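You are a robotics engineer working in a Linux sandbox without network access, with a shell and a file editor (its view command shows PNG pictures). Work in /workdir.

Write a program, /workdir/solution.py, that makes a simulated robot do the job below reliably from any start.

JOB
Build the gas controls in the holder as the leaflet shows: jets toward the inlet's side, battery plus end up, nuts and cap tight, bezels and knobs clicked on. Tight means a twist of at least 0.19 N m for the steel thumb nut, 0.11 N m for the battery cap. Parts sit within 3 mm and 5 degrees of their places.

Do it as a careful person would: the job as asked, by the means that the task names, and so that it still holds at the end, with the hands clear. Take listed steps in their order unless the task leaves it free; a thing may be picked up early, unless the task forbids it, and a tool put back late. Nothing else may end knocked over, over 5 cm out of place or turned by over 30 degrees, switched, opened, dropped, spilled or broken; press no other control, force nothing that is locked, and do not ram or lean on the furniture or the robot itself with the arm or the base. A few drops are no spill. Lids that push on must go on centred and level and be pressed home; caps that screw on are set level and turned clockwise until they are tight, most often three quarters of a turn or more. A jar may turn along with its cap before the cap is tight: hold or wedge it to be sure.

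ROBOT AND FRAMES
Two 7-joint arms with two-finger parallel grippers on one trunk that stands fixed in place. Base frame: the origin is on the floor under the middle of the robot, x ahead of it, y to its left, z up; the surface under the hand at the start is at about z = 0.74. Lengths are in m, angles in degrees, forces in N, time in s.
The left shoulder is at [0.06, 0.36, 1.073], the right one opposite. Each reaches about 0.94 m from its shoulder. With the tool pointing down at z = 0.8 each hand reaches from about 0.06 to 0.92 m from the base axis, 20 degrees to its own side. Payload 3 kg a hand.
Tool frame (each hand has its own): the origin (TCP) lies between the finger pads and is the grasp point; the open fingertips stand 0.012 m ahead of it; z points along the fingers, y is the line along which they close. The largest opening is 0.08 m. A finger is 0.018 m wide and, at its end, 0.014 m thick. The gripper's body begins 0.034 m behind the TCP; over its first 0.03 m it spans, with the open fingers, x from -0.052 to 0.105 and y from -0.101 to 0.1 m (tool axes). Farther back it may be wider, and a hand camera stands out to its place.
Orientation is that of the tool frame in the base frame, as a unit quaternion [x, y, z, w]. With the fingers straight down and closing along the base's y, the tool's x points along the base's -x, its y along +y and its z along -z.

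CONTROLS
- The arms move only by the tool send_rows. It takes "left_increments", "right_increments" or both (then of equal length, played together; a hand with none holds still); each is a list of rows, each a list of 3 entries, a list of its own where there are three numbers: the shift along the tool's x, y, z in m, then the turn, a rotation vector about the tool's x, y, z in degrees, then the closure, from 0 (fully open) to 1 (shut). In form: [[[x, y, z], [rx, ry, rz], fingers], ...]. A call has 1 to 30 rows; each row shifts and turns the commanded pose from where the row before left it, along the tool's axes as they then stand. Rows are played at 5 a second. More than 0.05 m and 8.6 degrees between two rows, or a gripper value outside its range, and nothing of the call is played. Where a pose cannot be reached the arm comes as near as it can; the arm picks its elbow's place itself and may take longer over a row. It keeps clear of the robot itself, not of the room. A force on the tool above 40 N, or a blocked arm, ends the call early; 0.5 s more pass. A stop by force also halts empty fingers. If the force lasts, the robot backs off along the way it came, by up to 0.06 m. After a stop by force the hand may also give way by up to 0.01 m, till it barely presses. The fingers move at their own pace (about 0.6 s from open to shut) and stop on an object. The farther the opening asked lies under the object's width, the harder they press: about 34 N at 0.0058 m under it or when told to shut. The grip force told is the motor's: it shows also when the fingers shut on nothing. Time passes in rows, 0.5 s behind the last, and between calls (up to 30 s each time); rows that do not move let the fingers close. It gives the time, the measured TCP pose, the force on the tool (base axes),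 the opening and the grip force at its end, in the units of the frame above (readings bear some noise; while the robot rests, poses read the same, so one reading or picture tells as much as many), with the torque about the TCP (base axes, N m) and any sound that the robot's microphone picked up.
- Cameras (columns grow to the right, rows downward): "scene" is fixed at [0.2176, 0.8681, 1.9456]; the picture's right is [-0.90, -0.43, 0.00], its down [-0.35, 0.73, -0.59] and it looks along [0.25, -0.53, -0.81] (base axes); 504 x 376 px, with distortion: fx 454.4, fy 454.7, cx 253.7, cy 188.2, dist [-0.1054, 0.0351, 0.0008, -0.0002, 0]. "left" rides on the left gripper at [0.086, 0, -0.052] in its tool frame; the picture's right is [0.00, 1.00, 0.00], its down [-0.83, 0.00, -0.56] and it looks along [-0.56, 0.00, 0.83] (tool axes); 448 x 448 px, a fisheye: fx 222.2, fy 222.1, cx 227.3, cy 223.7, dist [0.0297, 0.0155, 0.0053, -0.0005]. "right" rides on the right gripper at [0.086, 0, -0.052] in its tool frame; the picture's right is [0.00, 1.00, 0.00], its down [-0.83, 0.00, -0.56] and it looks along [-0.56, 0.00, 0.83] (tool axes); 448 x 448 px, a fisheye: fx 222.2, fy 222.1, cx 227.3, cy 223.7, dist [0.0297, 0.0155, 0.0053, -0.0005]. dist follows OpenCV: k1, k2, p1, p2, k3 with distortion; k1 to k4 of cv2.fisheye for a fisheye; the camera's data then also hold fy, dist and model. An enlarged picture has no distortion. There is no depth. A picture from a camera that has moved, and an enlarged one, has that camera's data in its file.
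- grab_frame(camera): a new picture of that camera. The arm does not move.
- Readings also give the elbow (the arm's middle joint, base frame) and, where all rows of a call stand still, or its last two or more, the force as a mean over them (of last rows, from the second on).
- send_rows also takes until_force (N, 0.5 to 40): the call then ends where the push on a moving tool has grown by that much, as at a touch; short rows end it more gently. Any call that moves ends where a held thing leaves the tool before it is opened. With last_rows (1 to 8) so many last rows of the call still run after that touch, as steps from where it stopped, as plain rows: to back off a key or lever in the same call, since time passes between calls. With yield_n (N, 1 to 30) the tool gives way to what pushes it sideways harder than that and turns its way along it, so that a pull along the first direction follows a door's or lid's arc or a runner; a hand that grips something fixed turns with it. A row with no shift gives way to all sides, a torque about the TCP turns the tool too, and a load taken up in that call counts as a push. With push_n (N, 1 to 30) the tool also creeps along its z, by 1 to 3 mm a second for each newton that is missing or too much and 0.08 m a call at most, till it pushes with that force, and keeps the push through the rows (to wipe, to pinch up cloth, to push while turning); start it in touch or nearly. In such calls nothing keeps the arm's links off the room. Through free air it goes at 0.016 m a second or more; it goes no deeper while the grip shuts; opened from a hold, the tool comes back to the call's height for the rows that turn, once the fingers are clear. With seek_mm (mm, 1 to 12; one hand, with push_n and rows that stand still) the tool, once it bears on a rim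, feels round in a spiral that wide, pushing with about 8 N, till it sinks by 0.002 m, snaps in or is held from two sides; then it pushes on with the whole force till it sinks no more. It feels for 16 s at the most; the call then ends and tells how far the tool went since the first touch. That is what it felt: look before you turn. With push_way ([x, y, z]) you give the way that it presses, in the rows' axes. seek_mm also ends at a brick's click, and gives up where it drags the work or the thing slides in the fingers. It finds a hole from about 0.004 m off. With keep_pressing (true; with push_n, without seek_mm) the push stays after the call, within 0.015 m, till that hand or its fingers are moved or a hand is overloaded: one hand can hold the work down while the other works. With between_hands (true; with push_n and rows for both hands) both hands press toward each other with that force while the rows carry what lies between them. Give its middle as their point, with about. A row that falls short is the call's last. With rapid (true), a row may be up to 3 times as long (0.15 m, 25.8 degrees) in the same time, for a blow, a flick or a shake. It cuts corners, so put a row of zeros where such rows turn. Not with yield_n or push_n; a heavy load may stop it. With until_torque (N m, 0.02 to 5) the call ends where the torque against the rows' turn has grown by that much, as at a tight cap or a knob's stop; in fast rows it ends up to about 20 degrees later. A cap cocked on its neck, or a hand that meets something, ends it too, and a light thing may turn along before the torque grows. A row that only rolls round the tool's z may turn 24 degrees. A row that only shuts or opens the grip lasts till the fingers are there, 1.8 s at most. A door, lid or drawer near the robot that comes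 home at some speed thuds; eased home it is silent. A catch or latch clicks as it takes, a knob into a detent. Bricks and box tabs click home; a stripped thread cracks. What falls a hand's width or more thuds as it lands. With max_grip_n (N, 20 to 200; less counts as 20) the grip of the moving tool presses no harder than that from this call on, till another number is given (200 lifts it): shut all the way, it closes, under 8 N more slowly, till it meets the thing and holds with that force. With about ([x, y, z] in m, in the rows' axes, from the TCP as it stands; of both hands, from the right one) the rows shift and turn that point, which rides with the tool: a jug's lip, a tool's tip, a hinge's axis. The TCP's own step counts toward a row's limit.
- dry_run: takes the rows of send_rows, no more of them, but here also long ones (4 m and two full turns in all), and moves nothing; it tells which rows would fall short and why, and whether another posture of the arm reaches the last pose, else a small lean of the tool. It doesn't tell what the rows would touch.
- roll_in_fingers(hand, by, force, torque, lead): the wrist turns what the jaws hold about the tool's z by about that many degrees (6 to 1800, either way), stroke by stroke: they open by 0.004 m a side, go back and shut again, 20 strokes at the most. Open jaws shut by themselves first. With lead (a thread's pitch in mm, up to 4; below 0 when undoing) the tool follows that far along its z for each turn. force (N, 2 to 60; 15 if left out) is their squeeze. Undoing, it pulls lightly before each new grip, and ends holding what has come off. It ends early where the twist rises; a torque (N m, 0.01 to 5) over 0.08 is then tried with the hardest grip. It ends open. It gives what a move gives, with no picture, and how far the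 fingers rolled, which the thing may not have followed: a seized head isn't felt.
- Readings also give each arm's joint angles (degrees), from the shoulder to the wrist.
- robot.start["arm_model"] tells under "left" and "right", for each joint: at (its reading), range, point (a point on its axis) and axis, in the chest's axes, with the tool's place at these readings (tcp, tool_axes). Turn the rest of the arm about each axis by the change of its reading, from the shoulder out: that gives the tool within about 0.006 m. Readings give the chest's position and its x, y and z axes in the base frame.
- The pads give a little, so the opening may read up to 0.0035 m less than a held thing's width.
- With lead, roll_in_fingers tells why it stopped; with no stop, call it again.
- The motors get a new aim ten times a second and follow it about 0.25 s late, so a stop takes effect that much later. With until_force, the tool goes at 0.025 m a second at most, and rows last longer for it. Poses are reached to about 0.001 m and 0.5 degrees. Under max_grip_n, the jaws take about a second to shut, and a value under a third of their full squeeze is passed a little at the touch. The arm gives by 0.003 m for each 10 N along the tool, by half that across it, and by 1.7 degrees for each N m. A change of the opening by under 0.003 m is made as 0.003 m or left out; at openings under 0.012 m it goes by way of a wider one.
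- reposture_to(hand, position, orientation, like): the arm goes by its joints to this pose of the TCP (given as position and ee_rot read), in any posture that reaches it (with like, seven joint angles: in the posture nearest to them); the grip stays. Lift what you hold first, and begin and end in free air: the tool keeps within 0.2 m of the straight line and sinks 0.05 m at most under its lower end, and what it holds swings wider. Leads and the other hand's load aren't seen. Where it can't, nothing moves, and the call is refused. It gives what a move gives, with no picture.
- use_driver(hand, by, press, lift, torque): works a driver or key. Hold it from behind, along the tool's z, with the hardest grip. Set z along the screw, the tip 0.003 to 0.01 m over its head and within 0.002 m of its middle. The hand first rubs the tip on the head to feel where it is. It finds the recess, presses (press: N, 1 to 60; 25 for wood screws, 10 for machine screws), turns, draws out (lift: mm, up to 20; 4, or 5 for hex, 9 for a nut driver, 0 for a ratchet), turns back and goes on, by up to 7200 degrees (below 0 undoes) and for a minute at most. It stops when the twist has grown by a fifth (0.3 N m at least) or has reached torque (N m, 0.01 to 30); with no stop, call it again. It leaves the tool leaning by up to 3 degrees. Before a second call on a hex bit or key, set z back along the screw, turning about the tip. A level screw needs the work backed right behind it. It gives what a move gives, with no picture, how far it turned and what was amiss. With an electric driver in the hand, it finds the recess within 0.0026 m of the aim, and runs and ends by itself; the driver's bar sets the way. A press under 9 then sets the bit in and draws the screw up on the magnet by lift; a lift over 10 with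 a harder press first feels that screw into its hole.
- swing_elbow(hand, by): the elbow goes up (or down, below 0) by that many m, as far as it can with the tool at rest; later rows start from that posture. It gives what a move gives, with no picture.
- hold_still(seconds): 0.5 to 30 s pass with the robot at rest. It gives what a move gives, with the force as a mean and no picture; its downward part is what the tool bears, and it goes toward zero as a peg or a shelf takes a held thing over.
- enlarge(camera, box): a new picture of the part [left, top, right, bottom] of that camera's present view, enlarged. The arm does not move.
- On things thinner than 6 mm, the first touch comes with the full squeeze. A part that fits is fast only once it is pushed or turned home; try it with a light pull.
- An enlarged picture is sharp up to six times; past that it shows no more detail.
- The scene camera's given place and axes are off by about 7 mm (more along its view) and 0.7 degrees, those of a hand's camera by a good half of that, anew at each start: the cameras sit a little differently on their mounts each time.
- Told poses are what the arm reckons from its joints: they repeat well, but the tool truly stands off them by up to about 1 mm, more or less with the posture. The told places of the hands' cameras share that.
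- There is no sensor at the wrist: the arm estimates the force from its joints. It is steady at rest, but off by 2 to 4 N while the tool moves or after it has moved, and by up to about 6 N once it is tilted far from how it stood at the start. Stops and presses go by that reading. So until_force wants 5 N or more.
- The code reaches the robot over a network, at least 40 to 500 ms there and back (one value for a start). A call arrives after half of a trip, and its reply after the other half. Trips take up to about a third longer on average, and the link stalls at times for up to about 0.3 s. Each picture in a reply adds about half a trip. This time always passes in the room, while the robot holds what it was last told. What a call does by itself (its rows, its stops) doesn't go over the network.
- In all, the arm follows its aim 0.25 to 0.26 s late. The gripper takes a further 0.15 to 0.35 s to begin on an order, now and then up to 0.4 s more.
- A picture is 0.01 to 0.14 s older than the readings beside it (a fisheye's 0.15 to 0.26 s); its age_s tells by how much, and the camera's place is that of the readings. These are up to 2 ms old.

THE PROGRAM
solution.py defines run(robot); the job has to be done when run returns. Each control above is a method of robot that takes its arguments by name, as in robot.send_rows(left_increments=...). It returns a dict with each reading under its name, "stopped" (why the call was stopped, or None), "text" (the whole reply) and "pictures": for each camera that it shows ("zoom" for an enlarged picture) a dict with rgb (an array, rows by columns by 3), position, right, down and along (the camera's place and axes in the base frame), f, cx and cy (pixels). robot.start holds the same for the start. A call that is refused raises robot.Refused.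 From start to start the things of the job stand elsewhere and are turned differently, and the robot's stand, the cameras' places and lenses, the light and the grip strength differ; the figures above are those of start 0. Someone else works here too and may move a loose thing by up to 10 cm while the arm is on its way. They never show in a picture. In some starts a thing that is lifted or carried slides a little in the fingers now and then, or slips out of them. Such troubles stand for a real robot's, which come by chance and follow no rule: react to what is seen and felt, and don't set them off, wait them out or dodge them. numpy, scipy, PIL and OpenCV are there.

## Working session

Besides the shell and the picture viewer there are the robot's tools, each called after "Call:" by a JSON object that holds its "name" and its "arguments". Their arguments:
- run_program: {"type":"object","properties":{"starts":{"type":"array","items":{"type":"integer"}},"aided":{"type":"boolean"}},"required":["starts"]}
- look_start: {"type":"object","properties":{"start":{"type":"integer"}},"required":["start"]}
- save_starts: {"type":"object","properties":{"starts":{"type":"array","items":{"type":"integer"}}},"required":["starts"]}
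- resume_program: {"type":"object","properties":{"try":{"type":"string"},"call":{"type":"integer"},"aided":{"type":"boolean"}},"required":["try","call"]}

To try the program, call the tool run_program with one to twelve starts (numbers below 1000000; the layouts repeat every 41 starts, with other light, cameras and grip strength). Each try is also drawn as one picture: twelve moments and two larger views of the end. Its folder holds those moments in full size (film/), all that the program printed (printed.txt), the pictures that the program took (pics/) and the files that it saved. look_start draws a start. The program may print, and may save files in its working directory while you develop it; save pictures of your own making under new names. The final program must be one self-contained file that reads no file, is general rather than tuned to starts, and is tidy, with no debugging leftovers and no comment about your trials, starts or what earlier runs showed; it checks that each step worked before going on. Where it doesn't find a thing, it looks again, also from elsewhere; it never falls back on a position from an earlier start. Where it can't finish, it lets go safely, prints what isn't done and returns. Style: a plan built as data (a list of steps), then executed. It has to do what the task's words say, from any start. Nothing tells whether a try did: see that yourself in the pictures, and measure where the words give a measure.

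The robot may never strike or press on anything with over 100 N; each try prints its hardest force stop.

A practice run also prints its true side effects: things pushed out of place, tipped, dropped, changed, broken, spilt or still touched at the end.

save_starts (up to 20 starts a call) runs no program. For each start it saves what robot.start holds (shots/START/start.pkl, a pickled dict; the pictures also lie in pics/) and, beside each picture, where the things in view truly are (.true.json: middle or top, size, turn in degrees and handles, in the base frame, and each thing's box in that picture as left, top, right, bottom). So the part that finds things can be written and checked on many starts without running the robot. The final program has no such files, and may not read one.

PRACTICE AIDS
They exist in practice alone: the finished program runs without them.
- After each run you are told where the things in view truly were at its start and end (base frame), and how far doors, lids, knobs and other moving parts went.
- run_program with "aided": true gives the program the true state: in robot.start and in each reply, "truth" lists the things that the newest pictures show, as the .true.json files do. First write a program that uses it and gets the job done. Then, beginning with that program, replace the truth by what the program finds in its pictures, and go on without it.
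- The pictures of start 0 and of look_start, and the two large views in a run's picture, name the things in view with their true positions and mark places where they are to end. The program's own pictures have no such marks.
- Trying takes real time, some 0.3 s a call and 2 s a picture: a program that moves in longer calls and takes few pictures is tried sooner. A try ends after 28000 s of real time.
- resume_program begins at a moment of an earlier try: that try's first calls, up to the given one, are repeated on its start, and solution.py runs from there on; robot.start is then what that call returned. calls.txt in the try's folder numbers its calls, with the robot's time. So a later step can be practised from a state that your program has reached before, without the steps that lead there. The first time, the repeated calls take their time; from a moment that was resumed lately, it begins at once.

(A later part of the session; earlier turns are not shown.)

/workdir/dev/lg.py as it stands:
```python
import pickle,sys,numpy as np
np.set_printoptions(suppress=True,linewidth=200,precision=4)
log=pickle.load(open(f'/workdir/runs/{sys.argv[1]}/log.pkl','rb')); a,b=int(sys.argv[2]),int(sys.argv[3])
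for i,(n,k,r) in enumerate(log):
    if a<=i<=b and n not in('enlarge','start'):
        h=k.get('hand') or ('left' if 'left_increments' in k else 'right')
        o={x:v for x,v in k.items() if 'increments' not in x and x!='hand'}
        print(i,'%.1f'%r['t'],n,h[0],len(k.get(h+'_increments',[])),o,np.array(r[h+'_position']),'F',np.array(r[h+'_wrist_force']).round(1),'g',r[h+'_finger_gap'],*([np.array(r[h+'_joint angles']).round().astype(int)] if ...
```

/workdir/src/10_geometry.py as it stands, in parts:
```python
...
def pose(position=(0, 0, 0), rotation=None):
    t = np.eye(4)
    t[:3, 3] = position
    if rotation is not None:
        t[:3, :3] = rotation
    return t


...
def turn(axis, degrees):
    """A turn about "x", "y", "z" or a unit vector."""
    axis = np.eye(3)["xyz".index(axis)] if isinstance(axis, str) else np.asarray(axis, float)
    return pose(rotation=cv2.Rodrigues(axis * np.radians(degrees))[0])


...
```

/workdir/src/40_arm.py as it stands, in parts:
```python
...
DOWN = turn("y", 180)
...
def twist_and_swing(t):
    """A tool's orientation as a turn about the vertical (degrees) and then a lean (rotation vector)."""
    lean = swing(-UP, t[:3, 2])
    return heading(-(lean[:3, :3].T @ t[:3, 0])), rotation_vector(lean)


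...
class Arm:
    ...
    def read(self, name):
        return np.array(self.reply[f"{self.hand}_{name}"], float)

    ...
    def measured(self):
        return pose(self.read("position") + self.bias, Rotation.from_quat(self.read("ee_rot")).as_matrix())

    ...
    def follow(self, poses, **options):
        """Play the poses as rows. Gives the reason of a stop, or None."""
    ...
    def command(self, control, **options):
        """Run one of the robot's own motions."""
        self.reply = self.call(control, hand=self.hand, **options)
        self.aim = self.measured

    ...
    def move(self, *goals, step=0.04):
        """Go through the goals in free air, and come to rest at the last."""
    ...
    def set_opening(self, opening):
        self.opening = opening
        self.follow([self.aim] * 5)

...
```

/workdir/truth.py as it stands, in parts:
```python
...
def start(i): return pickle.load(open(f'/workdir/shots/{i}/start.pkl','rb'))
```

```bash
cd /workdir; ls runs/023_start20 | grep -v '^o_' ; ls runs/023_start20/pics | tail -5; cat runs/023_start20/printed.txt | tail -30; cat shots/20/pics/*scene*.true.json | head -c 1500
```

```text
calls.txt
film
film.png
full.txt
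log.pkl
pics
printed.txt
solution.py
states.pkl
493_zoom.png
495_zoom.json
495_zoom.png
503_zoom.json
503_zoom.png
Traceback (most recent call last):
  File "solution.py", line 1383, in plan_route
    raise Trouble(f"no clear way for the {arm.hand} hand")
<run_path>.Trouble: no clear way for the left hand

During handling of the above exception, another exception occurred:

Traceback (most recent call last):
  File "solution.py", line 2149, in g
    if len(DEV['troubles']) - DEV['base'] >= 4: raise SystemError('too many troubles')
                                                ^^^^^^^^^^^^^^^^^^^^^^^^^^^^^^^^^^^^^^
SystemError: too many troubles
built 7 real 1394 164 manifold: the right hand did not get there (stopped in row 7 (right hand): the held thing left the t; 467 nut 1: it does not screw on; 468 : no clear way for the left hand; 469 : no clear way for the left hand; 470 : no clear way for the left hand
{"time_s": 0.0, "things": [{"name": "gas manifold", "centre": [0.734, 0.078, 0.774], "size": [0.344, 0.044, 0.068], "yaw": -94.0, "tilt": 0, "foot_top_z": [0.74, 0.808], "box": [232, 181, 277, 232]}, {"name": "control strip", "centre": [0.837, 0.089, 0.762], "size": [0.356, 0.058, 0.045], "yaw": -88.0, "tilt": 0, "foot_top_z": [0.74, 0.785], "box": [205, 177, 256, 229]}, {"name": "gas valve", "centre": [0.765, 0.427, 0.793], "size": [0.024, 0.053, 0.077], "yaw": 139.0, "tilt": 0, "foot_top_z": [0.754, 0.831], "box": [195, 237, 210, 257]}, {"name": "gas valve", "centre": [0.544, 0.184, 0.779], "size": [0.024, 0.053, 0.077], "yaw": 148.0, "tilt": 0, "foot_top_z": [0.74, 0.817], "box": [277, 222, 291, 241]}, {"name": "gas valve", "centre": [0.836, 0.551, 0.779], "size": [0.024, 0.053, 0.077], "yaw": -55.0, "tilt": 0, "foot_top_z": [0.74, 0.817], "box": [159, 253, 175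, 273]}, {"name": "white spacer", "centre": [0.73, 0.334, 0.772], "size": [0.015, 0.014, 0.036], "yaw": -43.0, "tilt": 0, "foot_top_z": [0.754, 0.79], "box": [222, 233, 226, 242]}, {"name": "white spacer", "centre": [0.584, 0.432, 0.758], "size": [0.015, 0.014, 0.036], "yaw": 156.0, "tilt": 0, "foot_top_z": [0.74, 0.776], "box": [243, 264, 247, 275]}, {"name": "teal battery", "centre": [0.528, -0.097, 0.765], "size": [0.014, 0.014, 0.05], "yaw": -171.0, "tilt": 0, "foot_top_z": [0.74, 0.79], "box": [314, 192, 317, 202]}, {"name": "black bezel", "centre": [0.723, -0.146, 0.761], "size": [0.048, 0.048, 0.014], "yaw": 1
```

```bash
cd /workdir; grep -n "MARK\|==\|TROUBLE" runs/023_start5/full.txt | sed -n 1,200p | cut -c1-220
```

```text
23:MARK 136 t 263
24:== 136 relocate nut left cost 2.7 from [0.691 0.147 0.75 ] tilt 90 hold [-5.5  0.   9.5] slant 90.0 yaw 177 lean 0 -> [0.427 0.029 0.758] yaw -33 lean 0
29:MARK 157 t 294
30:== 157 fit manifold left cost 1.9 from [ 0.752 -0.002  0.774] tilt 0 hold [ 0.   0.  16.5] slant 0 yaw -91 lean 0 -> [ 0.639 -0.012  0.784] yaw -90 lean 0
40:MARK 193 t 356
42:MARK 193 t 356
43:== 193 fit valve 1 left cost 0.6 from [0.675 0.498 0.779] tilt 0 hold [ 0.8  0.  42. ] slant 0 yaw 87 lean 0 -> [0.64  0.092 0.829] yaw 0 lean 0
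51:MARK 222 t 388
53:MARK 222 t 388
54:== 222 fit valve 2 left cost 1.0 from [0.541 0.298 0.778] tilt 0 hold [ 0.8  0.  42. ] slant 0 yaw 21 lean 0 -> [0.64  0.012 0.829] yaw -180 lean 0
62:MARK 253 t 430
64:MARK 253 t 430
65:== 253 relocate valve left cost 10.2 from [0.569 0.115 0.753] tilt 90 hold [-5.5  0.  52. ] slant -50.0 yaw -130 lean 40 -> [ 0.422 -0.112  0.806] yaw -120 lean 50
70:MARK 275 t 460
71:== 275 fit valve 3 left cost 0.3 from [ 0.43  -0.122  0.778] tilt 0 hold [ 0.8  0.  42. ] slant 0 yaw -30 lean 0 -> [ 0.64  -0.068  0.829] yaw 0 lean 0
79:MARK 302 t 494
81:MARK 302 t 494
82:== 302 fit spacer 1 left cost 1.0 from [0.576 0.39  0.758] tilt 0 hold [ 0.  0. 25.] slant 0.0 yaw 1 lean 0 -> [0.64  0.147 0.812] yaw -90 lean 0
90:MARK 330 t 532
92:MARK 330 t 532
93:== 330 relocate spacer left cost 0.9 from [0.851 0.206 0.758] tilt 0 hold [ 0.  0. 25.] slant -10.0 yaw -14 lean 10 -> [ 0.43  -0.123  0.765] yaw -60 lean 10
98:MARK 350 t 561
99:== 350 fit spacer 2 right cost 0.4 from [ 0.431 -0.125  0.758] tilt 0 hold [ 0.  0. 25.] slant 0.0 yaw 30 lean 0 -> [ 0.64  -0.172  0.812] yaw 90 lean 0
107:MARK 380 t 599
109:MARK 380 t 599
110:== 380 relocate bezel left cost 3.9 from [ 0.59  -0.158  0.751] tilt 17 hold [ 0.   0.  16.5] slant 0.0 yaw -2 lean 17 -> [ 0.43  -0.123  0.756] yaw -60 lean 0
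115:MARK 401 t 632
116:== 401 fit strip right cost 3.2 from [ 0.825 -0.013  0.762] tilt 0 hold [114.   0.  34.] slant 0 yaw -0 lean 0 -> [ 0.639 -0.126  0.839] yaw 0 lean 0
125:MARK 439 t 685
127:MARK 439 t 685
128:== 439 fit nut 1 left cost 3.1 from [0.73  0.466 0.747] tilt 0 hold [ 0.  0. 15.] slant 0.0 yaw 2 lean 0 -> [0.639 0.148 0.841] yaw -90 lean 0
138:MARK 466 t 889
139:== 466 relocate nut right cost 14.4 from [0.43  0.029 0.753] tilt 91 hold [-10.    0.    9.4] slant -40.0 yaw 147 lean 51 -> [0.43  0.109 0.756] yaw 90 lean 16
144:MARK 490 t 930
145:== 490 fit nut 2 left cost 3.0 from [0.43  0.113 0.747] tilt 0 hold [ 0.   0.  17.5] slant 0.0 yaw -30 lean 0 -> [ 0.64  -0.172  0.843] yaw -90 lean 0
156:MARK 519 t 1399
157:== 519 fit battery right cost 1.0 from [ 0.696 -0.529  0.766] tilt 0 hold [ 0.  0. 45.] slant 0.0 yaw -17 lean 0 -> [ 0.64  -0.126  0.855] yaw 90 lean 0
165:MARK 547 t 1453
167:MARK 547 t 1453
168:== 547 relocate cap right cost 7.6 from [ 0.854 -0.401  0.754] tilt 180 hold [ 0.  -0.   6.5] slant 155.0 yaw 43 lean 25 -> [0.436 0.068 0.758] yaw 60 lean 49
173:MARK 567 t 1504
174:== 567 relocate cap left cost 9.1 from [0.436 0.07  0.757] tilt 91 hold [ 2.  -2.2 11.9] slant -40.0 yaw -120 lean 51 -> [0.484 0.057 0.758] yaw -0 lean 16
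176:572 TROUBLE ['advance', '<genexpr>', 'relocate', 'take']
178:MARK 572 t 1521
179:== 572 relocate cap right cost 1.0 from [0.437 0.069 0.755] tilt 89 hold [ 1.8 -2.4 12. ] slant 90.0 yaw 60 lean 1 -> [0.434 0.124 0.758] yaw 60 lean 1
184:MARK 593 t 1570
185:== 593 relocate cap left cost 9.1 from [0.433 0.123 0.755] tilt 90 hold [ 3.3 -4.4 12. ] slant -40.0 yaw -120 lean 50 -> [0.481 0.057 0.759] yaw -0 lean 16
188:605 TROUBLE ['advance', '<genexpr>', 'relocate', 'take']
190:MARK 605 t 1598
191:== 605 relocate cap right cost 1.1 from [0.434 0.122 0.754] tilt 89 hold [ 1.8 -2.4 12. ] slant 90.0 yaw 60 lean 1 -> [0.434 0.124 0.758] yaw 60 lean 1
193:616 TROUBLE ['advance', '<genexpr>', 'relocate', 'take']
195:MARK 616 t 1632
196:== 616 relocate cap right cost 8.5 from [0.488 0.066 0.757] tilt 90 hold [-3.  -0.2 12. ] slant -40.0 yaw 117 lean 50 -> [0.43  0.111 0.758] yaw 90 lean 16
201:MARK 639 t 1684
202:== 639 fit cap left cost 1.4 from [0.432 0.104 0.753] tilt 0 hold [ 0.  0. 15.] slant 0.0 yaw -35 lean 0 -> [ 0.638 -0.127  0.857] yaw -90 lean 0
210:MARK 665 t 1842
211:== 665 fit bezel 1 right cost 4.6 from [ 0.429 -0.123  0.747] tilt 0 hold [ 0.   0.  16.5] slant 0.0 yaw 37 lean 0 -> [0.639 0.09  0.838] yaw 90 lean 0
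219:MARK 696 t 1906
220:== 696 relocate bezel right cost 4.0 from [ 0.858 -0.267  0.749] tilt 0 hold [ 0.   0.  16.5] slant -10.0 yaw -1 lean 10 -> [0.43  0.117 0.756] yaw 60 lean 10
225:MARK 717 t 1967
226:== 717 fit bezel 2 left cost 4.7 from [0.431 0.118 0.747] tilt 0 hold [ 0.   0.  16.5] slant 0.0 yaw -30 lean 0 -> [0.64  0.012 0.837] yaw -90 lean 0
234:MARK 749 t 2039
235:== 749 relocate bezel right cost 5.2 from [ 0.564 -0.344  0.753] tilt 21 hold [ 2.8  0.4 16. ] slant 15.0 yaw 6 lean 6 -> [ 0.432 -0.122  0.756] yaw 30 lean 15
237:756 TROUBLE ['advance', '<genexpr>', 'relocate', 'take']
239:MARK 756 t 2061
240:== 756 relocate bezel right cost 5.7 from [ 0.563 -0.344  0.751] tilt 21 hold [ 2.8  0.4 16. ] slant 20.0 yaw 7 lean 1 -> [ 0.432 -0.122  0.756] yaw 30 lean 20
245:MARK 776 t 2133
246:== 776 fit bezel 3 left cost 4.5 from [ 0.43  -0.122  0.748] tilt 0 hold [ 0.   0.  16.5] slant 0.0 yaw -51 lean 0 -> [ 0.64  -0.069  0.837] yaw -90 lean 0
254:MARK 807 t 2236
255:== 807 fit knob 1 right cost 0.9 from [ 0.715 -0.379  0.767] tilt 0 hold [ 0.  0. 18.] slant 0.0 yaw 10 lean 0 -> [0.64  0.092 0.854] yaw 15 lean 0
263:MARK 838 t 2324
264:== 838 fit knob 2 right cost 1.6 from [ 0.575 -0.478  0.753] tilt 0 hold [ 0.  0. 18.] slant 0.0 yaw 70 lean 0 -> [0.641 0.013 0.855] yaw -45 lean 0
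272:MARK 868 t 2399
273:== 868 fit knob 3 right cost 3.1 from [ 0.707 -0.473  0.762] tilt 35 hold [ 0.  0. 18.] slant 0.0 yaw -83 lean 35 -> [ 0.64  -0.068  0.855] yaw -22 lean 0
281:MARK 901 t 2479
```

```bash
cd /workdir; cat > dev/fix.py <<'E'
def screw(arm, thread, b=b, robot=robot):
    def nut():
        r = robot.enlarge(camera=arm.hand, box=[150, 200, 300, 400])
        ts = [t for t in r.get('truth', []) if 'nut' in t['name'] and t['centre'][2] > 0.8]
        return (ts[0]['yaw'], ts[0]['centre'][2]) if ts else str(r.get('truth'))[:300]
    def show(tag):
        print(robot.n, tag, 'yaw %.1f' % twist_and_swing(arm.measured)[0], 'z %.4f' % arm.measured[2, 3], 'Tz', arm.read('ft_torque')[2], 'Fz', arm.read('wrist_force')[2], 'gap', arm.gap, arm.read('grasp_force'), 'q7 %.0f' % arm.read('joint angles')[6], arm.reply['stopped'] or '', arm.reply.get('heard') or '', arm.reply.get('fingers rolled', ''), nut())
    show('start'); start = arm.aim
    for k in range(2):
        arm.command("roll_in_fingers", by=900, force=20, torque=thread.torque, lead=thread.lead); show('roll')
    for stroke in range(5):
        arm.opening = 0.034
        z = 0.8425
        home = pose((*start[:2, 3], z)) @ turn('z', 10) @ DOWN
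        arm.move(home); show('home')
        arm.set_opening(0.0); show('grip')
        for k in range(14):
            arm.follow([arm.aim @ turn('z', 8)] * 4); show('t')
        arm.set_opening(0.034); show('open')
    raise SystemError('done')
b.screw = screw
E
./mkgo "('023_start20',434)"
```

```text
2166 solution.py
```

Call:
{"name": "resume_program", "arguments": {"try": "023_start20", "call": 434, "aided": true}}

```text
start 20: the program ran to its end; ended at 1187 s after 200 calls; force stops 0; side effects: none; picture: runs/024_start20/film.png
truly, at the start (base frame, m): gas manifold middle [0.734, 0.078, 0.774], turned -94.0 degrees; control strip middle [0.837, 0.089, 0.762], turned -88.0 degrees; gas valve middle [0.765, 0.427, 0.793], turned 139.0 degrees; gas valve middle [0.544, 0.184, 0.779], turned 148.0 degrees; gas valve middle [0.836, 0.551, 0.779], turned -55.0 degrees; white spacer middle [0.73, 0.334, 0.772], turned -43.0 degrees; white spacer middle [0.584, 0.432, 0.758], turned 156.0 degrees; teal battery middle [0.528, -0.097, 0.765], turned -171.0 degrees; black bezel middle [0.723, -0.146, 0.761], turned 114.0 degrees; small silver knob middle [0.883, -0.252, 0.753], turned -42.0 degrees; black bezel middle [0.536, -0.318, 0.747], turned 154.0 degrees; small silver knob middle [0.628, 0.06, 0.765], turned -59.0 degrees; black bezel middle [0.677, -0.392, 0.747], turned -92.0 degrees; small silver knob middle [0.805, -0.201, 0.767], turned -142.0 degrees; steel thumb nut middle [0.829, 0.466, 0.747], turned 126.0 degrees; steel thumb nut middle [0.846, 0.335, 0.747], turned -16.0 degrees
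truly, at the end (base frame, m): gas manifold middle [0.651, 0.087, 0.801], turned -90.0 degrees; control strip middle [0.639, 0.087, 0.827], turned -90.0 degrees; gas valve middle [0.651, 0.031, 0.812], turned -91.0 degrees; gas valve middle [0.651, 0.112, 0.812], turned -90.0 degrees; gas valve middle [0.651, 0.192, 0.812], turned -90.0 degrees; white spacer middle [0.639, 0.246, 0.805], turned -132.0 degrees; white spacer middle [0.639, -0.074, 0.805], turned 52.0 degrees; teal battery middle [0.528, -0.097, 0.765], turned -171.0 degrees; black bezel middle [0.723, -0.146, 0.761], turned 114.0 degrees; small silver knob middle [0.883, -0.252, 0.753], turned -42.0 degrees; black bezel middle [0.536, -0.318, 0.747], turned 154.0 degrees; small silver knob middle [0.491, 0.036, 0.753], turned -62.0 degrees; black bezel middle [0.677, -0.392, 0.747], turned -92.0 degrees; small silver knob middle [0.805, -0.201, 0.767], turned -142.0 degrees; steel thumb nut middle [0.887, 0.466, 0.747], turned 126.0 degrees; steel thumb nut middle [0.639, 0.247, 0.833], turned -130.0 degrees
Traceback (most recent call last):
  File "<string>", line 20, in screw
SystemError: done
built 7 real 657
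```

```bash
cd /workdir; cut -c1-160 runs/024_start20/full.txt | head -120
```

```text
MARK 434 t 0
== 434 fit nut 1 left cost 2.4 from [0.845 0.335 0.748] tilt 0 hold [ 0.  0. 15.] slant 0.0 yaw -6 lean 0 -> [0.64  0.246 0.841] yaw -90 lean 0
442 aim [-0.7  -1.21 -1.23] mm [0. 0. 0.] deg sup 0.62
446 measure nut [0.845  0.3344 0.7472] tilt 0.3 sup 0.79 like 0.92 [-0.29 -0.25 -0.62] mm [-0.23  0.24 -0.  ] deg
450 grasp left err [ 0.07 -0.24 -0.17] mm [0.24 0.22 0.12] deg
454 load gap 23.8 sup 0.78 d [ 0.7   0.03 -0.27] [0.05 0.48 7.14]
458 entry at [ 0.27  0.13 11.82] F [-0.8  1.3  1.6] T [-0.15 -0.11  0.19] gap 0.0235 []
459 press at [-0.03  0.43  7.12] F [-0.5  1.   2.1] T [-0.05 -0.08  0.21] gap 0.0235 ['stop 5 (left hand): forc']
459 start yaw -89.9 z 0.8470 Tz 0.21 Fz 2.1 gap 0.0235 36.7 q7 -73 stopped in row 5 (left hand): the force on the tool changed by as much as was asked; the comm
461 roll yaw -90.6 z 0.8450 Tz 0.06 Fz -0.8 gap 0.0377 0.1 q7 -70   900.0 (75.0, 0.837)
463 roll yaw -91.5 z 0.8441 Tz 0.04 Fz -0.2 gap 0.0377 0.1 q7 -69   900.0 (-106.0, 0.834)
465 home yaw 9.9 z 0.8436 Tz 0.12 Fz -1.5 gap 0.0339 0.1 q7 21    (-106.0, 0.834)
467 grip yaw 9.9 z 0.8435 Tz 0.12 Fz -1.5 gap 0.0241 36.5 q7 21    (-106.0, 0.834)
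469 t yaw 2.1 z 0.8435 Tz 0.13 Fz -0.7 gap 0.0241 36.8 q7 14    (-114.0, 0.834)
471 t yaw -6.0 z 0.8435 Tz 0.14 Fz -1.3 gap 0.0241 36.9 q7 7    (-122.0, 0.834)
473 t yaw -13.8 z 0.8435 Tz 0.16 Fz -0.2 gap 0.0241 36.9 q7 -0    (-130.0, 0.834)
475 t yaw -22.0 z 0.8434 Tz 0.13 Fz -1.1 gap 0.0241 37.5 q7 -8    (-138.0, 0.834)
477 t yaw -30.1 z 0.8434 Tz 0.12 Fz -0.5 gap 0.0241 37.1 q7 -15    (-146.0, 0.834)
479 t yaw -37.9 z 0.8434 Tz 0.09 Fz -0.8 gap 0.0241 37.0 q7 -22    (-154.0, 0.834)
481 t yaw -45.9 z 0.8434 Tz 0.0 Fz -0.3 gap 0.0241 37.0 q7 -29    (-162.0, 0.834)
483 t yaw -53.7 z 0.8433 Tz -0.01 Fz 0.4 gap 0.0241 37.2 q7 -36    (-169.0, 0.834)
485 t yaw -62.1 z 0.8433 Tz 0.06 Fz -0.8 gap 0.0241 36.8 q7 -44    (-178.0, 0.834)
487 t yaw -70.3 z 0.8433 Tz 0.05 Fz -0.3 gap 0.0241 37.0 q7 -51    (174.0, 0.834)
489 t yaw -78.0 z 0.8433 Tz 0.08 Fz -0.2 gap 0.0241 36.9 q7 -58    (166.0, 0.834)
491 t yaw -86.2 z 0.8433 Tz 0.03 Fz 0.1 gap 0.0241 36.9 q7 -65    (158.0, 0.834)
493 t yaw -93.7 z 0.8432 Tz 0.15 Fz -0.4 gap 0.0241 37.8 q7 -72    (151.0, 0.834)
495 t yaw -102.0 z 0.8432 Tz 0.26 Fz -0.5 gap 0.0241 37.2 q7 -79    (142.0, 0.834)
497 open yaw -102.0 z 0.8433 Tz 0.26 Fz -0.4 gap 0.0339 0.0 q7 -79    (142.0, 0.834)
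499 home yaw 10.1 z 0.8435 Tz 0.17 Fz -1.0 gap 0.0339 0.1 q7 21    (142.0, 0.834)
501 grip yaw 10.1 z 0.8436 Tz 0.13 Fz -0.5 gap 0.0235 36.6 q7 21    (143.0, 0.834)
503 t yaw 2.1 z 0.8436 Tz 0.11 Fz 0.0 gap 0.0235 36.8 q7 14    (135.0, 0.834)
505 t yaw -6.1 z 0.8435 Tz 0.02 Fz -0.1 gap 0.0235 37.1 q7 6    (127.0, 0.834)
507 t yaw -14.0 z 0.8435 Tz 0.05 Fz -0.1 gap 0.0235 37.1 q7 -1    (119.0, 0.834)
509 t yaw -22.0 z 0.8435 Tz 0.03 Fz -0.4 gap 0.0235 37.1 q7 -8    (111.0, 0.834)
511 t yaw -29.8 z 0.8435 Tz 0.06 Fz -0.3 gap 0.0235 37.2 q7 -15    (103.0, 0.834)
513 t yaw -37.9 z 0.8434 Tz 0.08 Fz 0.0 gap 0.0235 37.0 q7 -22    (95.0, 0.834)
515 t yaw -46.2 z 0.8434 Tz 0.03 Fz -1.0 gap 0.0235 37.4 q7 -30    (87.0, 0.834)
517 t yaw -53.9 z 0.8434 Tz 0.06 Fz -0.2 gap 0.0235 37.1 q7 -37    (79.0, 0.834)
519 t yaw -61.8 z 0.8434 Tz -0.01 Fz 0.5 gap 0.0235 36.5 q7 -44    (72.0, 0.834)
521 t yaw -70.0 z 0.8434 Tz 0.01 Fz -1.2 gap 0.0235 37.3 q7 -51    (63.0, 0.834)
523 t yaw -78.0 z 0.8433 Tz 0.06 Fz -0.3 gap 0.0235 37.0 q7 -58    (56.0, 0.834)
525 t yaw -86.1 z 0.8433 Tz 0.07 Fz 0.4 gap 0.0235 36.6 q7 -65    (47.0, 0.834)
527 t yaw -94.0 z 0.8433 Tz -0.04 Fz 1.0 gap 0.0235 37.3 q7 -72    (40.0, 0.834)
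529 t yaw -102.1 z 0.8433 Tz 0.02 Fz 1.1 gap 0.0235 37.0 q7 -80    (31.0, 0.834)
531 open yaw -102.1 z 0.8433 Tz 0.02 Fz 1.0 gap 0.0336 0.0 q7 -80    (31.0, 0.834)
533 home yaw 9.9 z 0.8435 Tz -0.02 Fz 0.5 gap 0.0336 0.1 q7 21    (31.0, 0.834)
535 grip yaw 9.9 z 0.8435 Tz -0.01 Fz 0.4 gap 0.0238 37.2 q7 21    (31.0, 0.834)
537 t yaw 2.1 z 0.8435 Tz 0.08 Fz 0.4 gap 0.0238 37.0 q7 14    (24.0, 0.834)
539 t yaw -6.0 z 0.8435 Tz 0.03 Fz -0.3 gap 0.0238 37.3 q7 7    (16.0, 0.834)
541 t yaw -14.0 z 0.8434 Tz 0.01 Fz -0.1 gap 0.0238 36.9 q7 -1    (8.0, 0.834)
543 t yaw -22.1 z 0.8434 Tz 0.01 Fz 0.1 gap 0.0238 37.0 q7 -8    (-1.0, 0.834)
545 t yaw -30.0 z 0.8434 Tz 0.05 Fz 0.1 gap 0.0238 36.9 q7 -15    (-8.0, 0.834)
547 t yaw -38.1 z 0.8433 Tz 0.08 Fz 0.2 gap 0.0238 37.0 q7 -22    (-17.0, 0.834)
549 t yaw -46.0 z 0.8433 Tz 0.08 Fz 0.4 gap 0.0238 37.3 q7 -30    (-25.0, 0.834)
551 t yaw -53.7 z 0.8433 Tz 0.03 Fz -0.1 gap 0.0238 37.5 q7 -37    (-32.0, 0.834)
553 t yaw -62.0 z 0.8433 Tz 0.03 Fz -0.3 gap 0.0238 36.9 q7 -44    (-41.0, 0.834)
555 t yaw -69.8 z 0.8432 Tz 0.04 Fz -0.2 gap 0.0238 36.7 q7 -51    (-49.0, 0.834)
557 t yaw -77.9 z 0.8432 Tz 0.1 Fz -0.5 gap 0.0238 37.2 q7 -58    (-57.0, 0.834)
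559 t yaw -86.2 z 0.8432 Tz 0.09 Fz -0.8 gap 0.0238 37.4 q7 -65    (-65.0, 0.833)
561 t yaw -93.9 z 0.8432 Tz 0.07 Fz -0.3 gap 0.0238 37.2 q7 -72    (-73.0, 0.833)
563 t yaw -102.1 z 0.8432 Tz 0.07 Fz -0.6 gap 0.0238 37.1 q7 -80    (-81.0, 0.833)
565 open yaw -102.0 z 0.8431 Tz 0.09 Fz -0.6 gap 0.0336 0.0 q7 -80    (-81.0, 0.833)
567 home yaw 10.1 z 0.8435 Tz 0.02 Fz -0.4 gap 0.0336 0.1 q7 21    (-81.0, 0.833)
569 grip yaw 10.1 z 0.8435 Tz 0.02 Fz -0.4 gap 0.0241 36.2 q7 21    (-81.0, 0.833)
571 t yaw 2.1 z 0.8435 Tz 0.03 Fz -0.2 gap 0.0241 37.0 q7 14    (-90.0, 0.833)
573 t yaw -5.8 z 0.8435 Tz 0.03 Fz 0.1 gap 0.0241 37.3 q7 7    (-97.0, 0.833)
575 t yaw -14.0 z 0.8434 Tz 0.18 Fz -0.5 gap 0.0241 36.8 q7 -0    (-105.0, 0.833)
577 t yaw -21.8 z 0.8434 Tz 0.12 Fz -0.1 gap 0.0241 36.6 q7 -8    (-113.0, 0.833)
579 t yaw -30.1 z 0.8434 Tz 0.04 Fz -0.9 gap 0.0238 37.1 q7 -15    (-115.0, 0.833)
581 t yaw -38.0 z 0.8435 Tz 0.1 Fz -0.1 gap 0.0235 36.8 q7 -22    (-115.0, 0.833)
583 t yaw -45.8 z 0.8435 Tz 0.13 Fz 0.1 gap 0.0235 36.7 q7 -29    (-119.0, 0.833)
585 t yaw -53.6 z 0.8435 Tz 0.25 Fz 0.3 gap 0.0235 36.7 q7 -36    (-125.0, 0.833)
587 t yaw -61.7 z 0.8435 Tz 0.15 Fz 0.5 gap 0.0238 37.3 q7 -43    (-126.0, 0.833)
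589 t yaw -69.8 z 0.8435 Tz 0.16 Fz 0.7 gap 0.0241 37.3 q7 -51    (-127.0, 0.833)
591 t yaw -77.8 z 0.8436 Tz -0.08 Fz 0.2 gap 0.0235 37.2 q7 -58    (-127.0, 0.833)
593 t yaw -85.7 z 0.8436 Tz 0.34 Fz 0.1 gap 0.0235 36.9 q7 -65    (-127.0, 0.833)
595 t yaw -93.8 z 0.8435 Tz 0.21 Fz 0.7 gap 0.0241 36.5 q7 -72    (-127.0, 0.833)
597 t yaw -101.7 z 0.8435 Tz 0.07 Fz 0.4 gap 0.0241 36.9 q7 -80    (-127.0, 0.833)
599 open yaw -102.2 z 0.8435 Tz 0.0 Fz 0.4 gap 0.0339 0.0 q7 -80    (-127.0, 0.833)
601 home yaw 9.9 z 0.8432 Tz 0.06 Fz 0.2 gap 0.0339 0.1 q7 21    (-127.0, 0.833)
603 grip yaw 9.9 z 0.8433 Tz -0.05 Fz 0.5 gap 0.0235 37.3 q7 21    (-127.0, 0.833)
605 t yaw 2.4 z 0.8433 Tz 0.42 Fz -0.5 gap 0.0238 37.1 q7 14    (-128.0, 0.833)
607 t yaw -6.0 z 0.8433 Tz 0.13 Fz -0.1 gap 0.0241 36.9 q7 7    (-128.0, 0.833)
609 t yaw -14.1 z 0.8433 Tz 0.04 Fz 0.6 gap 0.0238 36.9 q7 -1    (-128.0, 0.833)
611 t yaw -21.7 z 0.8433 Tz -0.01 Fz 0.6 gap 0.0235 36.5 q7 -7    (-128.0, 0.833)
613 t yaw -29.4 z 0.8433 Tz 0.28 Fz 0.1 gap 0.0238 36.9 q7 -14    (-128.0, 0.833)
615 t yaw -37.8 z 0.8433 Tz 0.17 Fz 0.0 gap 0.0241 36.9 q7 -22    (-129.0, 0.833)
617 t yaw -46.2 z 0.8433 Tz 0.1 Fz 0.1 gap 0.0238 36.7 q7 -30    (-129.0, 0.833)
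619 t yaw -54.0 z 0.8432 Tz 0.15 Fz -0.6 gap 0.0235 37.0 q7 -37    (-129.0, 0.833)
621 t yaw -61.6 z 0.8432 Tz 0.16 Fz -0.2 gap 0.0238 36.9 q7 -44    (-129.0, 0.833)
623 t yaw -69.6 z 0.8433 Tz 0.08 Fz -0.5 gap 0.0241 36.8 q7 -51    (-129.0, 0.833)
625 t yaw -78.2 z 0.8433 Tz 0.02 Fz 0.0 gap 0.0235 37.3 q7 -59    (-129.0, 0.833)
627 t yaw -85.7 z 0.8433 Tz 0.23 Fz 0.7 gap 0.0235 37.0 q7 -65    (-129.0, 0.833)
629 t yaw -93.7 z 0.8433 Tz 0.21 Fz -0.6 gap 0.0238 36.9 q7 -72    (-129.0, 0.833)
631 t yaw -101.8 z 0.8433 Tz 0.21 Fz -0.7 gap 0.0241 37.3 q7 -80    (-130.0, 0.833)
633 open yaw -101.8 z 0.8432 Tz 0.17 Fz -1.0 gap 0.0339 0.0 q7 -80    (-130.0, 0.833)
Traceback (most recent call last):
  File "solution.py", line 2161, in run
    if not b.carry_out(step): print('FAILED', step.name, file=out); break
           ~~~~~~~~~~~^^^^^^
  File "solution.py", line 1823, in carry_out
    self.advance(step)
    ~~~~~~~~~~~~^^^^^^
  File "solution.py", line 2146, in g
    try: return f(*a)
                ~^^^^
  File "solution.py", line 1849, in advance
    return self.fit_in(step, best)
           ~~~~~~~~~~~^^^^^^^^^^^^
  File "solution.py", line 1899, in fit_in
    self.screw(arm, step.thread)
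    ~~~~~~~~~~^^^^^^^^^^^^^^^^^^
  File "<string>", line 20, in screw
SystemError: done
```

```bash
cd /workdir; cat > dev/fix.py <<'E'
def screw(arm, thread, b=b, robot=robot):
    def nut():
        r = robot.enlarge(camera=arm.hand, box=[150, 200, 300, 400])
        ts = [t for t in r.get('truth', []) if 'nut' in t['name'] and t['centre'][2] > 0.8]
        return (ts[0]['yaw'], ts[0]['centre'][2]) if ts else str(r.get('truth'))[:300]
    def show(tag):
        print(robot.n, tag, nut(), 't', arm.reply['t'], 'yaw %.1f' % twist_and_swing(arm.measured)[0], 'z %.4f' % arm.measured[2, 3], 'Tz', arm.read('ft_torque')[2], 'gap', arm.gap, arm.read('grasp_force'), 'q7 %.0f' % arm.read('joint angles')[6], arm.reply.get('fingers rolled', ''), arm.reply.get('strokes', ''), (arm.reply['stopped'] or '')[:70], arm.reply.get('heard') or '')
    show('start'); start = arm.aim
    def home(z):
        arm.opening = 0.034
        arm.move(pose((*start[:2, 3], z)) @ turn('z', 45) @ DOWN)
    for k in range(2):
        arm.command("roll_in_fingers", by=1040, force=20, torque=thread.torque, lead=thread.lead); show('roll')
    for torque in (0.05, 0.08, 0.12, 0.16, 0.2, 0.23, 0.26, 0.3, 0.35):
        home(0.8433)
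        arm.command("roll_in_fingers", by=300 if torque < 0.06 else 140, force=60, torque=torque); show(f'roll {torque}')
    for z in (0.8433, 0.8395):
      for torque in (0.2, 0.26, 0.32, 0.4):
        home(z); arm.set_opening(0.0)
        arm.follow([arm.aim @ turn('z', 4 * k) for k in range(1, 31)], until_torque=torque); show(f'until {torque}')
        arm.set_opening(0.034)
    for torque in (0.26, 0.3, 0.35):
        home(0.8395)
        arm.command("roll_in_fingers", by=140, force=60, torque=torque); show(f'deep roll {torque}')
    raise SystemError('done')
b.screw = screw
E
./mkgo "('023_start20',434)"
```

```text
2166 solution.py
```

Call:
{"name": "resume_program", "arguments": {"try": "023_start20", "call": 434, "aided": true}}

```text
start 20: the program ran to its end; ended at 1308 s after 107 calls; force stops 0; side effects: none; picture: runs/025_start20/film.png
truly, at the start (base frame, m): gas manifold middle [0.734, 0.078, 0.774], turned -94.0 degrees; control strip middle [0.837, 0.089, 0.762], turned -88.0 degrees; gas valve middle [0.765, 0.427, 0.793], turned 139.0 degrees; gas valve middle [0.544, 0.184, 0.779], turned 148.0 degrees; gas valve middle [0.836, 0.551, 0.779], turned -55.0 degrees; white spacer middle [0.73, 0.334, 0.772], turned -43.0 degrees; white spacer middle [0.584, 0.432, 0.758], turned 156.0 degrees; teal battery middle [0.528, -0.097, 0.765], turned -171.0 degrees; black bezel middle [0.723, -0.146, 0.761], turned 114.0 degrees; small silver knob middle [0.883, -0.252, 0.753], turned -42.0 degrees; black bezel middle [0.536, -0.318, 0.747], turned 154.0 degrees; small silver knob middle [0.628, 0.06, 0.765], turned -59.0 degrees; black bezel middle [0.677, -0.392, 0.747], turned -92.0 degrees; small silver knob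 middle [0.805, -0.201, 0.767], turned -142.0 degrees; steel thumb nut middle [0.829, 0.466, 0.747], turned 126.0 degrees; steel thumb nut middle [0.846, 0.335, 0.747], turned -16.0 degrees
truly, at the end (base frame, m): gas manifold middle [0.651, 0.087, 0.801], turned -90.0 degrees; control strip middle [0.639, 0.088, 0.827], turned -90.0 degrees; gas valve middle [0.652, 0.032, 0.812], turned -90.0 degrees; gas valve middle [0.651, 0.112, 0.812], turned -89.0 degrees; gas valve middle [0.651, 0.193, 0.812], turned -89.0 degrees; white spacer middle [0.639, -0.073, 0.805], turned 52.0 degrees; teal battery middle [0.528, -0.097, 0.765], turned -171.0 degrees; black bezel middle [0.723, -0.146, 0.761], turned 114.0 degrees; small silver knob middle [0.883, -0.252, 0.753], turned -42.0 degrees; black bezel middle [0.536, -0.318, 0.747], turned 154.0 degrees; small silver knob middle [0.491, 0.036, 0.753], turned -62.0 degrees; black bezel middle [0.677, -0.392, 0.747], turned -92.0 degrees; small silver knob middle [0.805, -0.201, 0.767], turned -142.0 degrees; steel thumb nut middle [0.887, 0.466, 0.747], turned 126.0 degrees; steel thumb nut middle [0.639, 0.247, 0.833], turned -130.0 degrees; battery cap middle [0.61, -0.352, 0.767], turned 4.0 degrees
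Traceback (most recent call last):
  File "<string>", line 25, in screw
SystemError: done
built 7 real 648
```

```bash
cd /workdir; cut -c1-200 runs/025_start20/full.txt | sed -n 8,36p
```

```text
459 press at [-0.07 -0.05  6.15] F [-0.7  0.7  1.2] T [-0.07  0.01  0.25] gap 0.0238 ['stop 5 (left hand): forc']
459 start (-102.0, 0.839) t 904.7 yaw -89.7 z 0.8458 Tz 0.25 gap 0.0238 36.7 q7 -72   stopped in row 5 (left hand): the force on the tool changed by as much 
461 roll (-64.0, 0.836) t 969.1 yaw 129.9 z 0.8440 Tz 0.04 gap 0.0377 0.1 q7 -195 1040.0 7  
463 roll (104.0, 0.834) t 1032.5 yaw 119.1 z 0.8433 Tz 0.02 gap 0.0377 0.0 q7 -204 910.0 6  
467 roll 0.05 (-91.0, 0.833) t 1080.5 yaw -89.4 z 0.8427 Tz 0.11 gap 0.038 0.1 q7 -68 184.0 7 the twist at the wrist rose to the torque asked for 
470 roll 0.08 (-98.0, 0.833) t 1098.1 yaw 38.4 z 0.8424 Tz 0.07 gap 0.0377 0.0 q7 47 2.0 2 the twist at the wrist rose to the torque asked for 
473 roll 0.12 (-107.0, 0.833) t 1113.1 yaw 29.2 z 0.8437 Tz -0.03 gap 0.0374 0.1 q7 39 2.0 2 the twist at the wrist rose to the torque asked for 
476 roll 0.16 (-120.0, 0.833) t 1128.2 yaw 39.6 z 0.8437 Tz -0.06 gap 0.0377 0.1 q7 48 1.0 2 the twist at the wrist rose to the torque asked for 
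479 roll 0.2 (-126.0, 0.833) t 1142.6 yaw 38.7 z 0.8439 Tz 0.15 gap 0.0374 0.1 q7 47 1.0 2 the twist at the wrist rose to the torque asked for 
482 roll 0.23 (-127.0, 0.833) t 1157.4 yaw 37.3 z 0.8431 Tz 0.06 gap 0.0374 0.0 q7 46 2.0 2 the twist at the wrist rose to the torque asked for 
485 roll 0.26 (-128.0, 0.833) t 1171.9 yaw 35.7 z 0.8432 Tz 0.07 gap 0.0377 0.0 q7 44 2.0 2 the twist at the wrist rose to the torque asked for 
488 roll 0.3 (-128.0, 0.833) t 1187.0 yaw 34.6 z 0.8433 Tz 0.14 gap 0.0377 0.1 q7 44 2.0 2 the twist at the wrist rose to the torque asked for 
491 roll 0.35 (-128.0, 0.833) t 1201.8 yaw 32.9 z 0.8435 Tz 0.0 gap 0.0377 0.0 q7 42 11.0 2 the twist at the wrist rose to the torque asked for 
495 until 0.2 (-128.0, 0.833) t 1207.0 yaw 35.5 z 0.8433 Tz -0.08 gap 0.0235 37.0 q7 44   stopped in row 4 (left hand): the torque grew by the amount asked; the 
500 until 0.26 (-128.0, 0.833) t 1214.2 yaw 35.5 z 0.8435 Tz 0.09 gap 0.0235 37.1 q7 44   stopped in row 4 (left hand): the torque grew by the amount asked; the 
505 until 0.32 (-129.0, 0.833) t 1221.8 yaw 32.3 z 0.8437 Tz 0.11 gap 0.0235 37.2 q7 41   stopped in row 4 (left hand): the torque grew by the amount asked; the 
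510 until 0.4 (-129.0, 0.833) t 1229.0 yaw 31.7 z 0.8429 Tz 0.13 gap 0.0238 36.7 q7 41   stopped in row 5 (left hand): the torque grew by the amount asked; the 
515 until 0.2 (-129.0, 0.833) t 1236.2 yaw 35.4 z 0.8393 Tz -0.02 gap 0.0238 37.1 q7 44   stopped in row 3 (left hand): the torque grew by the amount asked; the 
520 until 0.26 (-129.0, 0.833) t 1243.4 yaw 35.2 z 0.8394 Tz 0.01 gap 0.0238 37.1 q7 44   stopped in row 4 (left hand): the torque grew by the amount asked; the 
525 until 0.32 (-129.0, 0.833) t 1250.6 yaw 34.7 z 0.8393 Tz -0.04 gap 0.0238 37.3 q7 43   stopped in row 5 (left hand): the torque grew by the amount asked; the 
530 until 0.4 (-130.0, 0.833) t 1260.1 yaw 2.7 z 0.8393 Tz 0.05 gap 0.0238 37.4 q7 15   stopped in row 12 (left hand): the torque grew by the amount asked; th 
534 deep roll 0.26 (-130.0, 0.833) t 1277.8 yaw 32.8 z 0.8393 Tz 0.05 gap 0.0377 0.1 q7 42 2.0 2 the twist at the wrist rose to the torque asked for 
537 deep roll 0.3 (-130.0, 0.833) t 1292.6 yaw 31.2 z 0.8393 Tz 0.0 gap 0.0377 0.1 q7 40 11.0 2 the twist at the wrist rose to the torque asked for 
540 deep roll 0.35 (-130.0, 0.833) t 1307.8 yaw 32.0 z 0.8396 Tz 0.03 gap 0.0377 0.1 q7 41 11.0 2 the twist at the wrist rose to the torque asked for 
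Traceback (most recent call last):
  File "solution.py", line 2161, in run
    if not b.carry_out(step): print('FAILED', step.name, file=out); break
           ~~~~~~~~~~~^^^^^^
  File "solution.py", line 1823, in carry_out
```

```bash
cd /workdir; ./py dev/lg.py 020_start10 487 496 q | cut -c1-250; ./py dev/lg.py 024_start20 459 462 q | cut -c1-250;  ./py dev/lg.py 023_start5 512 519 q | cut -c1-250; ./py dev/lg.py 022_start1 500 508 q | cut -c1-250; ./py dev/lg.py 022_start10 515 521 q | cut -c1-250
```

```text
487 1303.0 send_rows l 2 {'until_force': 9} [ 0.5892 -0.1238  0.8531] F [ 1.3  1.5 -0.4] g 0.0243 [ 24  48  24  84 -22  53 -36]  
488 1304.2 send_rows l 2 {'until_force': 9} [ 0.5889 -0.1239  0.8511] F [ 2.1  0.7 -0.2] g 0.0243 [ 24  47  24  85 -22  52 -36]  
489 1306.7 send_rows l 12 {'until_force': 7} [ 0.589  -0.1239  0.8456] F [ 3.6  0.9 -0.5] g 0.0243 [ 24  48  23  84 -22  52 -36] stopped in row 8 (left hand): the force on the tool changed by as much as was asked; the commanded pose now lies on the r
490 1370.6 roll_in_fingers l 0 {'by': 1440, 'force': 20, 'torque': 0.26, 'lead': 1.25} [ 0.589  -0.1234  0.8443] F [2.3 0.  0.8] g 0.0383 [  10   56   44   83  -43   59 -197]  
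491 1432.8 roll_in_fingers l 0 {'by': 1440, 'force': 20, 'torque': 0.26, 'lead': 1.25} [ 0.5885 -0.1235  0.8427] F [3.1 1.4 0.6] g 0.0383 [  10   56   43   83  -42   58 -197]  
492 1516.7 roll_in_fingers l 0 {'by': 1440, 'force': 20, 'torque': 0.26, 'lead': 1.25} [ 0.5895 -0.1234  0.8476] F [1.3 0.6 1. ] g 0.0583 [  11   54   42   83  -39   57 -187] the twist at the wrist rose to the torque asked for 
493 1518.9 send_rows l 5 {} [ 0.5895 -0.1234  0.8476] F [1.5 0.4 1. ] g 0.0343 [  11   54   42   83  -39   57 -187]  
494 1521.2 send_rows l 7 {} [ 0.5895 -0.1231  0.8925] F [-0.7  0.8  2. ] g 0.0343 [  10   51   44   84  -37   61 -188]  
495 1528.7 send_rows l 30 {} [0.3828 0.4603 1.0803] F [2.3 1.2 1.1] g 0.0343 [-45 -43  25 152  18  68 -57]  
496 1531.0 send_rows l 7 {} [0.3615 0.5205 1.0999] F [ 1.9 -0.4  1.8] g 0.0343 [-55 -42  23 150  17  71 -44]  
459 904.7 send_rows l 12 {'until_force': 7} [0.6389 0.2475 0.8469] F [-0.5  1.   2.1] g 0.0235 [ -1  27  12 118  -9  36 -73] stopped in row 5 (left hand): the force on the tool changed by as much as was asked; the commanded pose now lies on the row's
461 967.5 roll_in_fingers l 0 {'by': 900, 'force': 20, 'torque': 0.26, 'lead': 1.25} [0.6382 0.2472 0.8449] F [ 0.3  0.1 -0.8] g 0.0377 [ -7  27  18 119 -14  34 -70]  
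512 1149.9 send_rows l 2 {'until_force': 9} [ 0.6398 -0.1734  0.8549] F [0.3 0.9 2.3] g 0.0237 [ 30  64  24  53 -24  67 -39]  
513 1151.6 send_rows l 11 {'until_force': 7} [ 0.6389 -0.1731  0.8492] F [-2.   2.   2.4] g 0.0237 [ 30  64  24  53 -24  66 -39] stopped in row 6 (left hand): the force on the tool changed by as much as was asked; the commanded pose now lies on the r
514 1215.3 roll_in_fingers l 0 {'by': 1440, 'force': 20, 'torque': 0.26, 'lead': 1.25} [ 0.639  -0.1732  0.8459] F [-0.6  0.6 -0.2] g 0.0378 [  26   66   32   54  -33   67 -186]  
515 1277.0 roll_in_fingers l 0 {'by': 1440, 'force': 20, 'torque': 0.26, 'lead': 1.25} [ 0.6387 -0.1731  0.843 ] F [-1.9  0.8  1. ] g 0.0378 [  26   66   32   55  -32   66 -187]  
516 1339.4 roll_in_fingers l 0 {'by': 1440, 'force': 20, 'torque': 0.26, 'lead': 1.25} [ 0.6391 -0.173   0.8443] F [-1.1  2.6  1.4] g 0.0378 [ 35  62  14  55 -15  63 -63]  
517 1395.0 roll_in_fingers l 0 {'by': 1440, 'force': 20, 'torque': 0.26, 'lead': 1.25} [ 0.6388 -0.1734  0.8437] F [0.1 2.6 0.5] g 0.0376 [39 62  7 54 -7 63 -8] the twist at the wrist rose to the torque asked for 
518 1396.6 send_rows l 5 {} [ 0.6388 -0.1734  0.8437] F [0.1 2.6 0.3] g 0.0346 [39 62  7 54 -7 63 -8]  
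519 1398.6 send_rows l 7 {} [ 0.6387 -0.1734  0.8878] F [-1.  -0.5  1.2] g 0.0346 [39 59  7 55 -7 67 -8]  
500 1288.9 send_rows l 2 {'until_force': 9} [ 0.6902 -0.0734  0.8539] F [-0.2  1.1  0.6] g 0.0236 [ 22  56  19  66 -18  60 -48]  
501 1290.0 send_rows l 2 {'until_force': 9} [ 0.6903 -0.0734  0.8518] F [-0.8  1.2  0. ] g 0.0236 [ 22  56  19  66 -18  60 -47]  
502 1292.4 send_rows l 11 {'until_force': 7} [ 0.6894 -0.0732  0.8465] F [-1.5  0.9 -0.1] g 0.0236 [ 22  57  19  66 -18  60 -47] stopped in row 8 (left hand): the force on the tool changed by as much as was asked; the commanded pose now lies on the r
503 1357.8 roll_in_fingers l 0 {'by': 1440, 'force': 20, 'torque': 0.26, 'lead': 1.25} [ 0.6888 -0.0735  0.8441] F [-0.6  3.  -0.5] g 0.038 [  12   61   36   66  -36   62 -190]  
504 1421.4 roll_in_fingers l 0 {'by': 1440, 'force': 20, 'torque': 0.26, 'lead': 1.25} [ 0.6892 -0.0736  0.8429] F [-0.6  0.8  0.2] g 0.0376 [  12   62   36   66  -36   63 -192]  
505 1503.2 roll_in_fingers l 0 {'by': 1440, 'force': 20, 'torque': 0.26, 'lead': 1.25} [ 0.6895 -0.0719  0.8429] F [-0.1  2.5 -1.1] g 0.0376 [ 22  57  19  67 -17  58 -73]  
506 1556.8 roll_in_fingers l 0 {'by': 1440, 'force': 20, 'torque': 0.26, 'lead': 1.25} [ 0.6887 -0.0729  0.843 ] F [-0.1  2.3  0.8] g 0.0376 [38 56 -6 67  8 58 67] the twist at the wrist rose to the torque asked for 
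507 1558.6 send_rows l 5 {} [ 0.6887 -0.0729  0.843 ] F [0.  2.3 1. ] g 0.0346 [38 56 -6 67  8 58 67]  
508 1560.8 send_rows l 7 {} [ 0.6894 -0.0715  0.8877] F [-1.5  0.5  1.3] g 0.0346 [38 52 -6 67  8 62 68]  
515 1435.4 send_rows l 2 {'until_force': 9} [ 0.5887 -0.1247  0.8549] F [1.3 0.5 0.6] g 0.0238 [ 24  47  23  84 -21  53 -36]  
516 1437.4 send_rows l 12 {'until_force': 7} [ 0.5889 -0.1241  0.8492] F [-0.3  0.7  0.5] g 0.0235 [ 24  48  23  84 -21  52 -36] stopped in row 6 (left hand): the force on the tool changed by as much as was asked; the commanded pose now lies on the r
517 1502.2 roll_in_fingers l 0 {'by': 1440, 'force': 20, 'torque': 0.26, 'lead': 1.25} [ 0.5887 -0.1243  0.8485] F [1.8 0.8 1.7] g 0.0378 [  10   56   44   83  -42   59 -197]  
518 1564.0 roll_in_fingers l 0 {'by': 1440, 'force': 20, 'torque': 0.26, 'lead': 1.25} [ 0.5885 -0.124   0.8474] F [1.5 0.2 1.1] g 0.0375 [  11   54   42   83  -41   58 -187]  
519 1609.2 roll_in_fingers l 0 {'by': 1440, 'force': 20, 'torque': 0.26, 'lead': 1.25} [ 0.5884 -0.1236  0.8469] F [ 2.6 -0.7  0.2] g 0.0367 [ 29  47  17  84 -17  52 -43] the twist at the wrist rose to the torque asked for 
520 1611.1 send_rows l 5 {} [ 0.5884 -0.1236  0.8469] F [ 2.7 -1.   0.3] g 0.0338 [ 29  47  17  84 -17  52 -43]  
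521 1613.3 send_rows l 7 {} [ 0.5878 -0.1242  0.8916] F [ 1.3 -0.5  0.8] g 0.0338 [ 29  43  18  84 -16  56 -43]  
```

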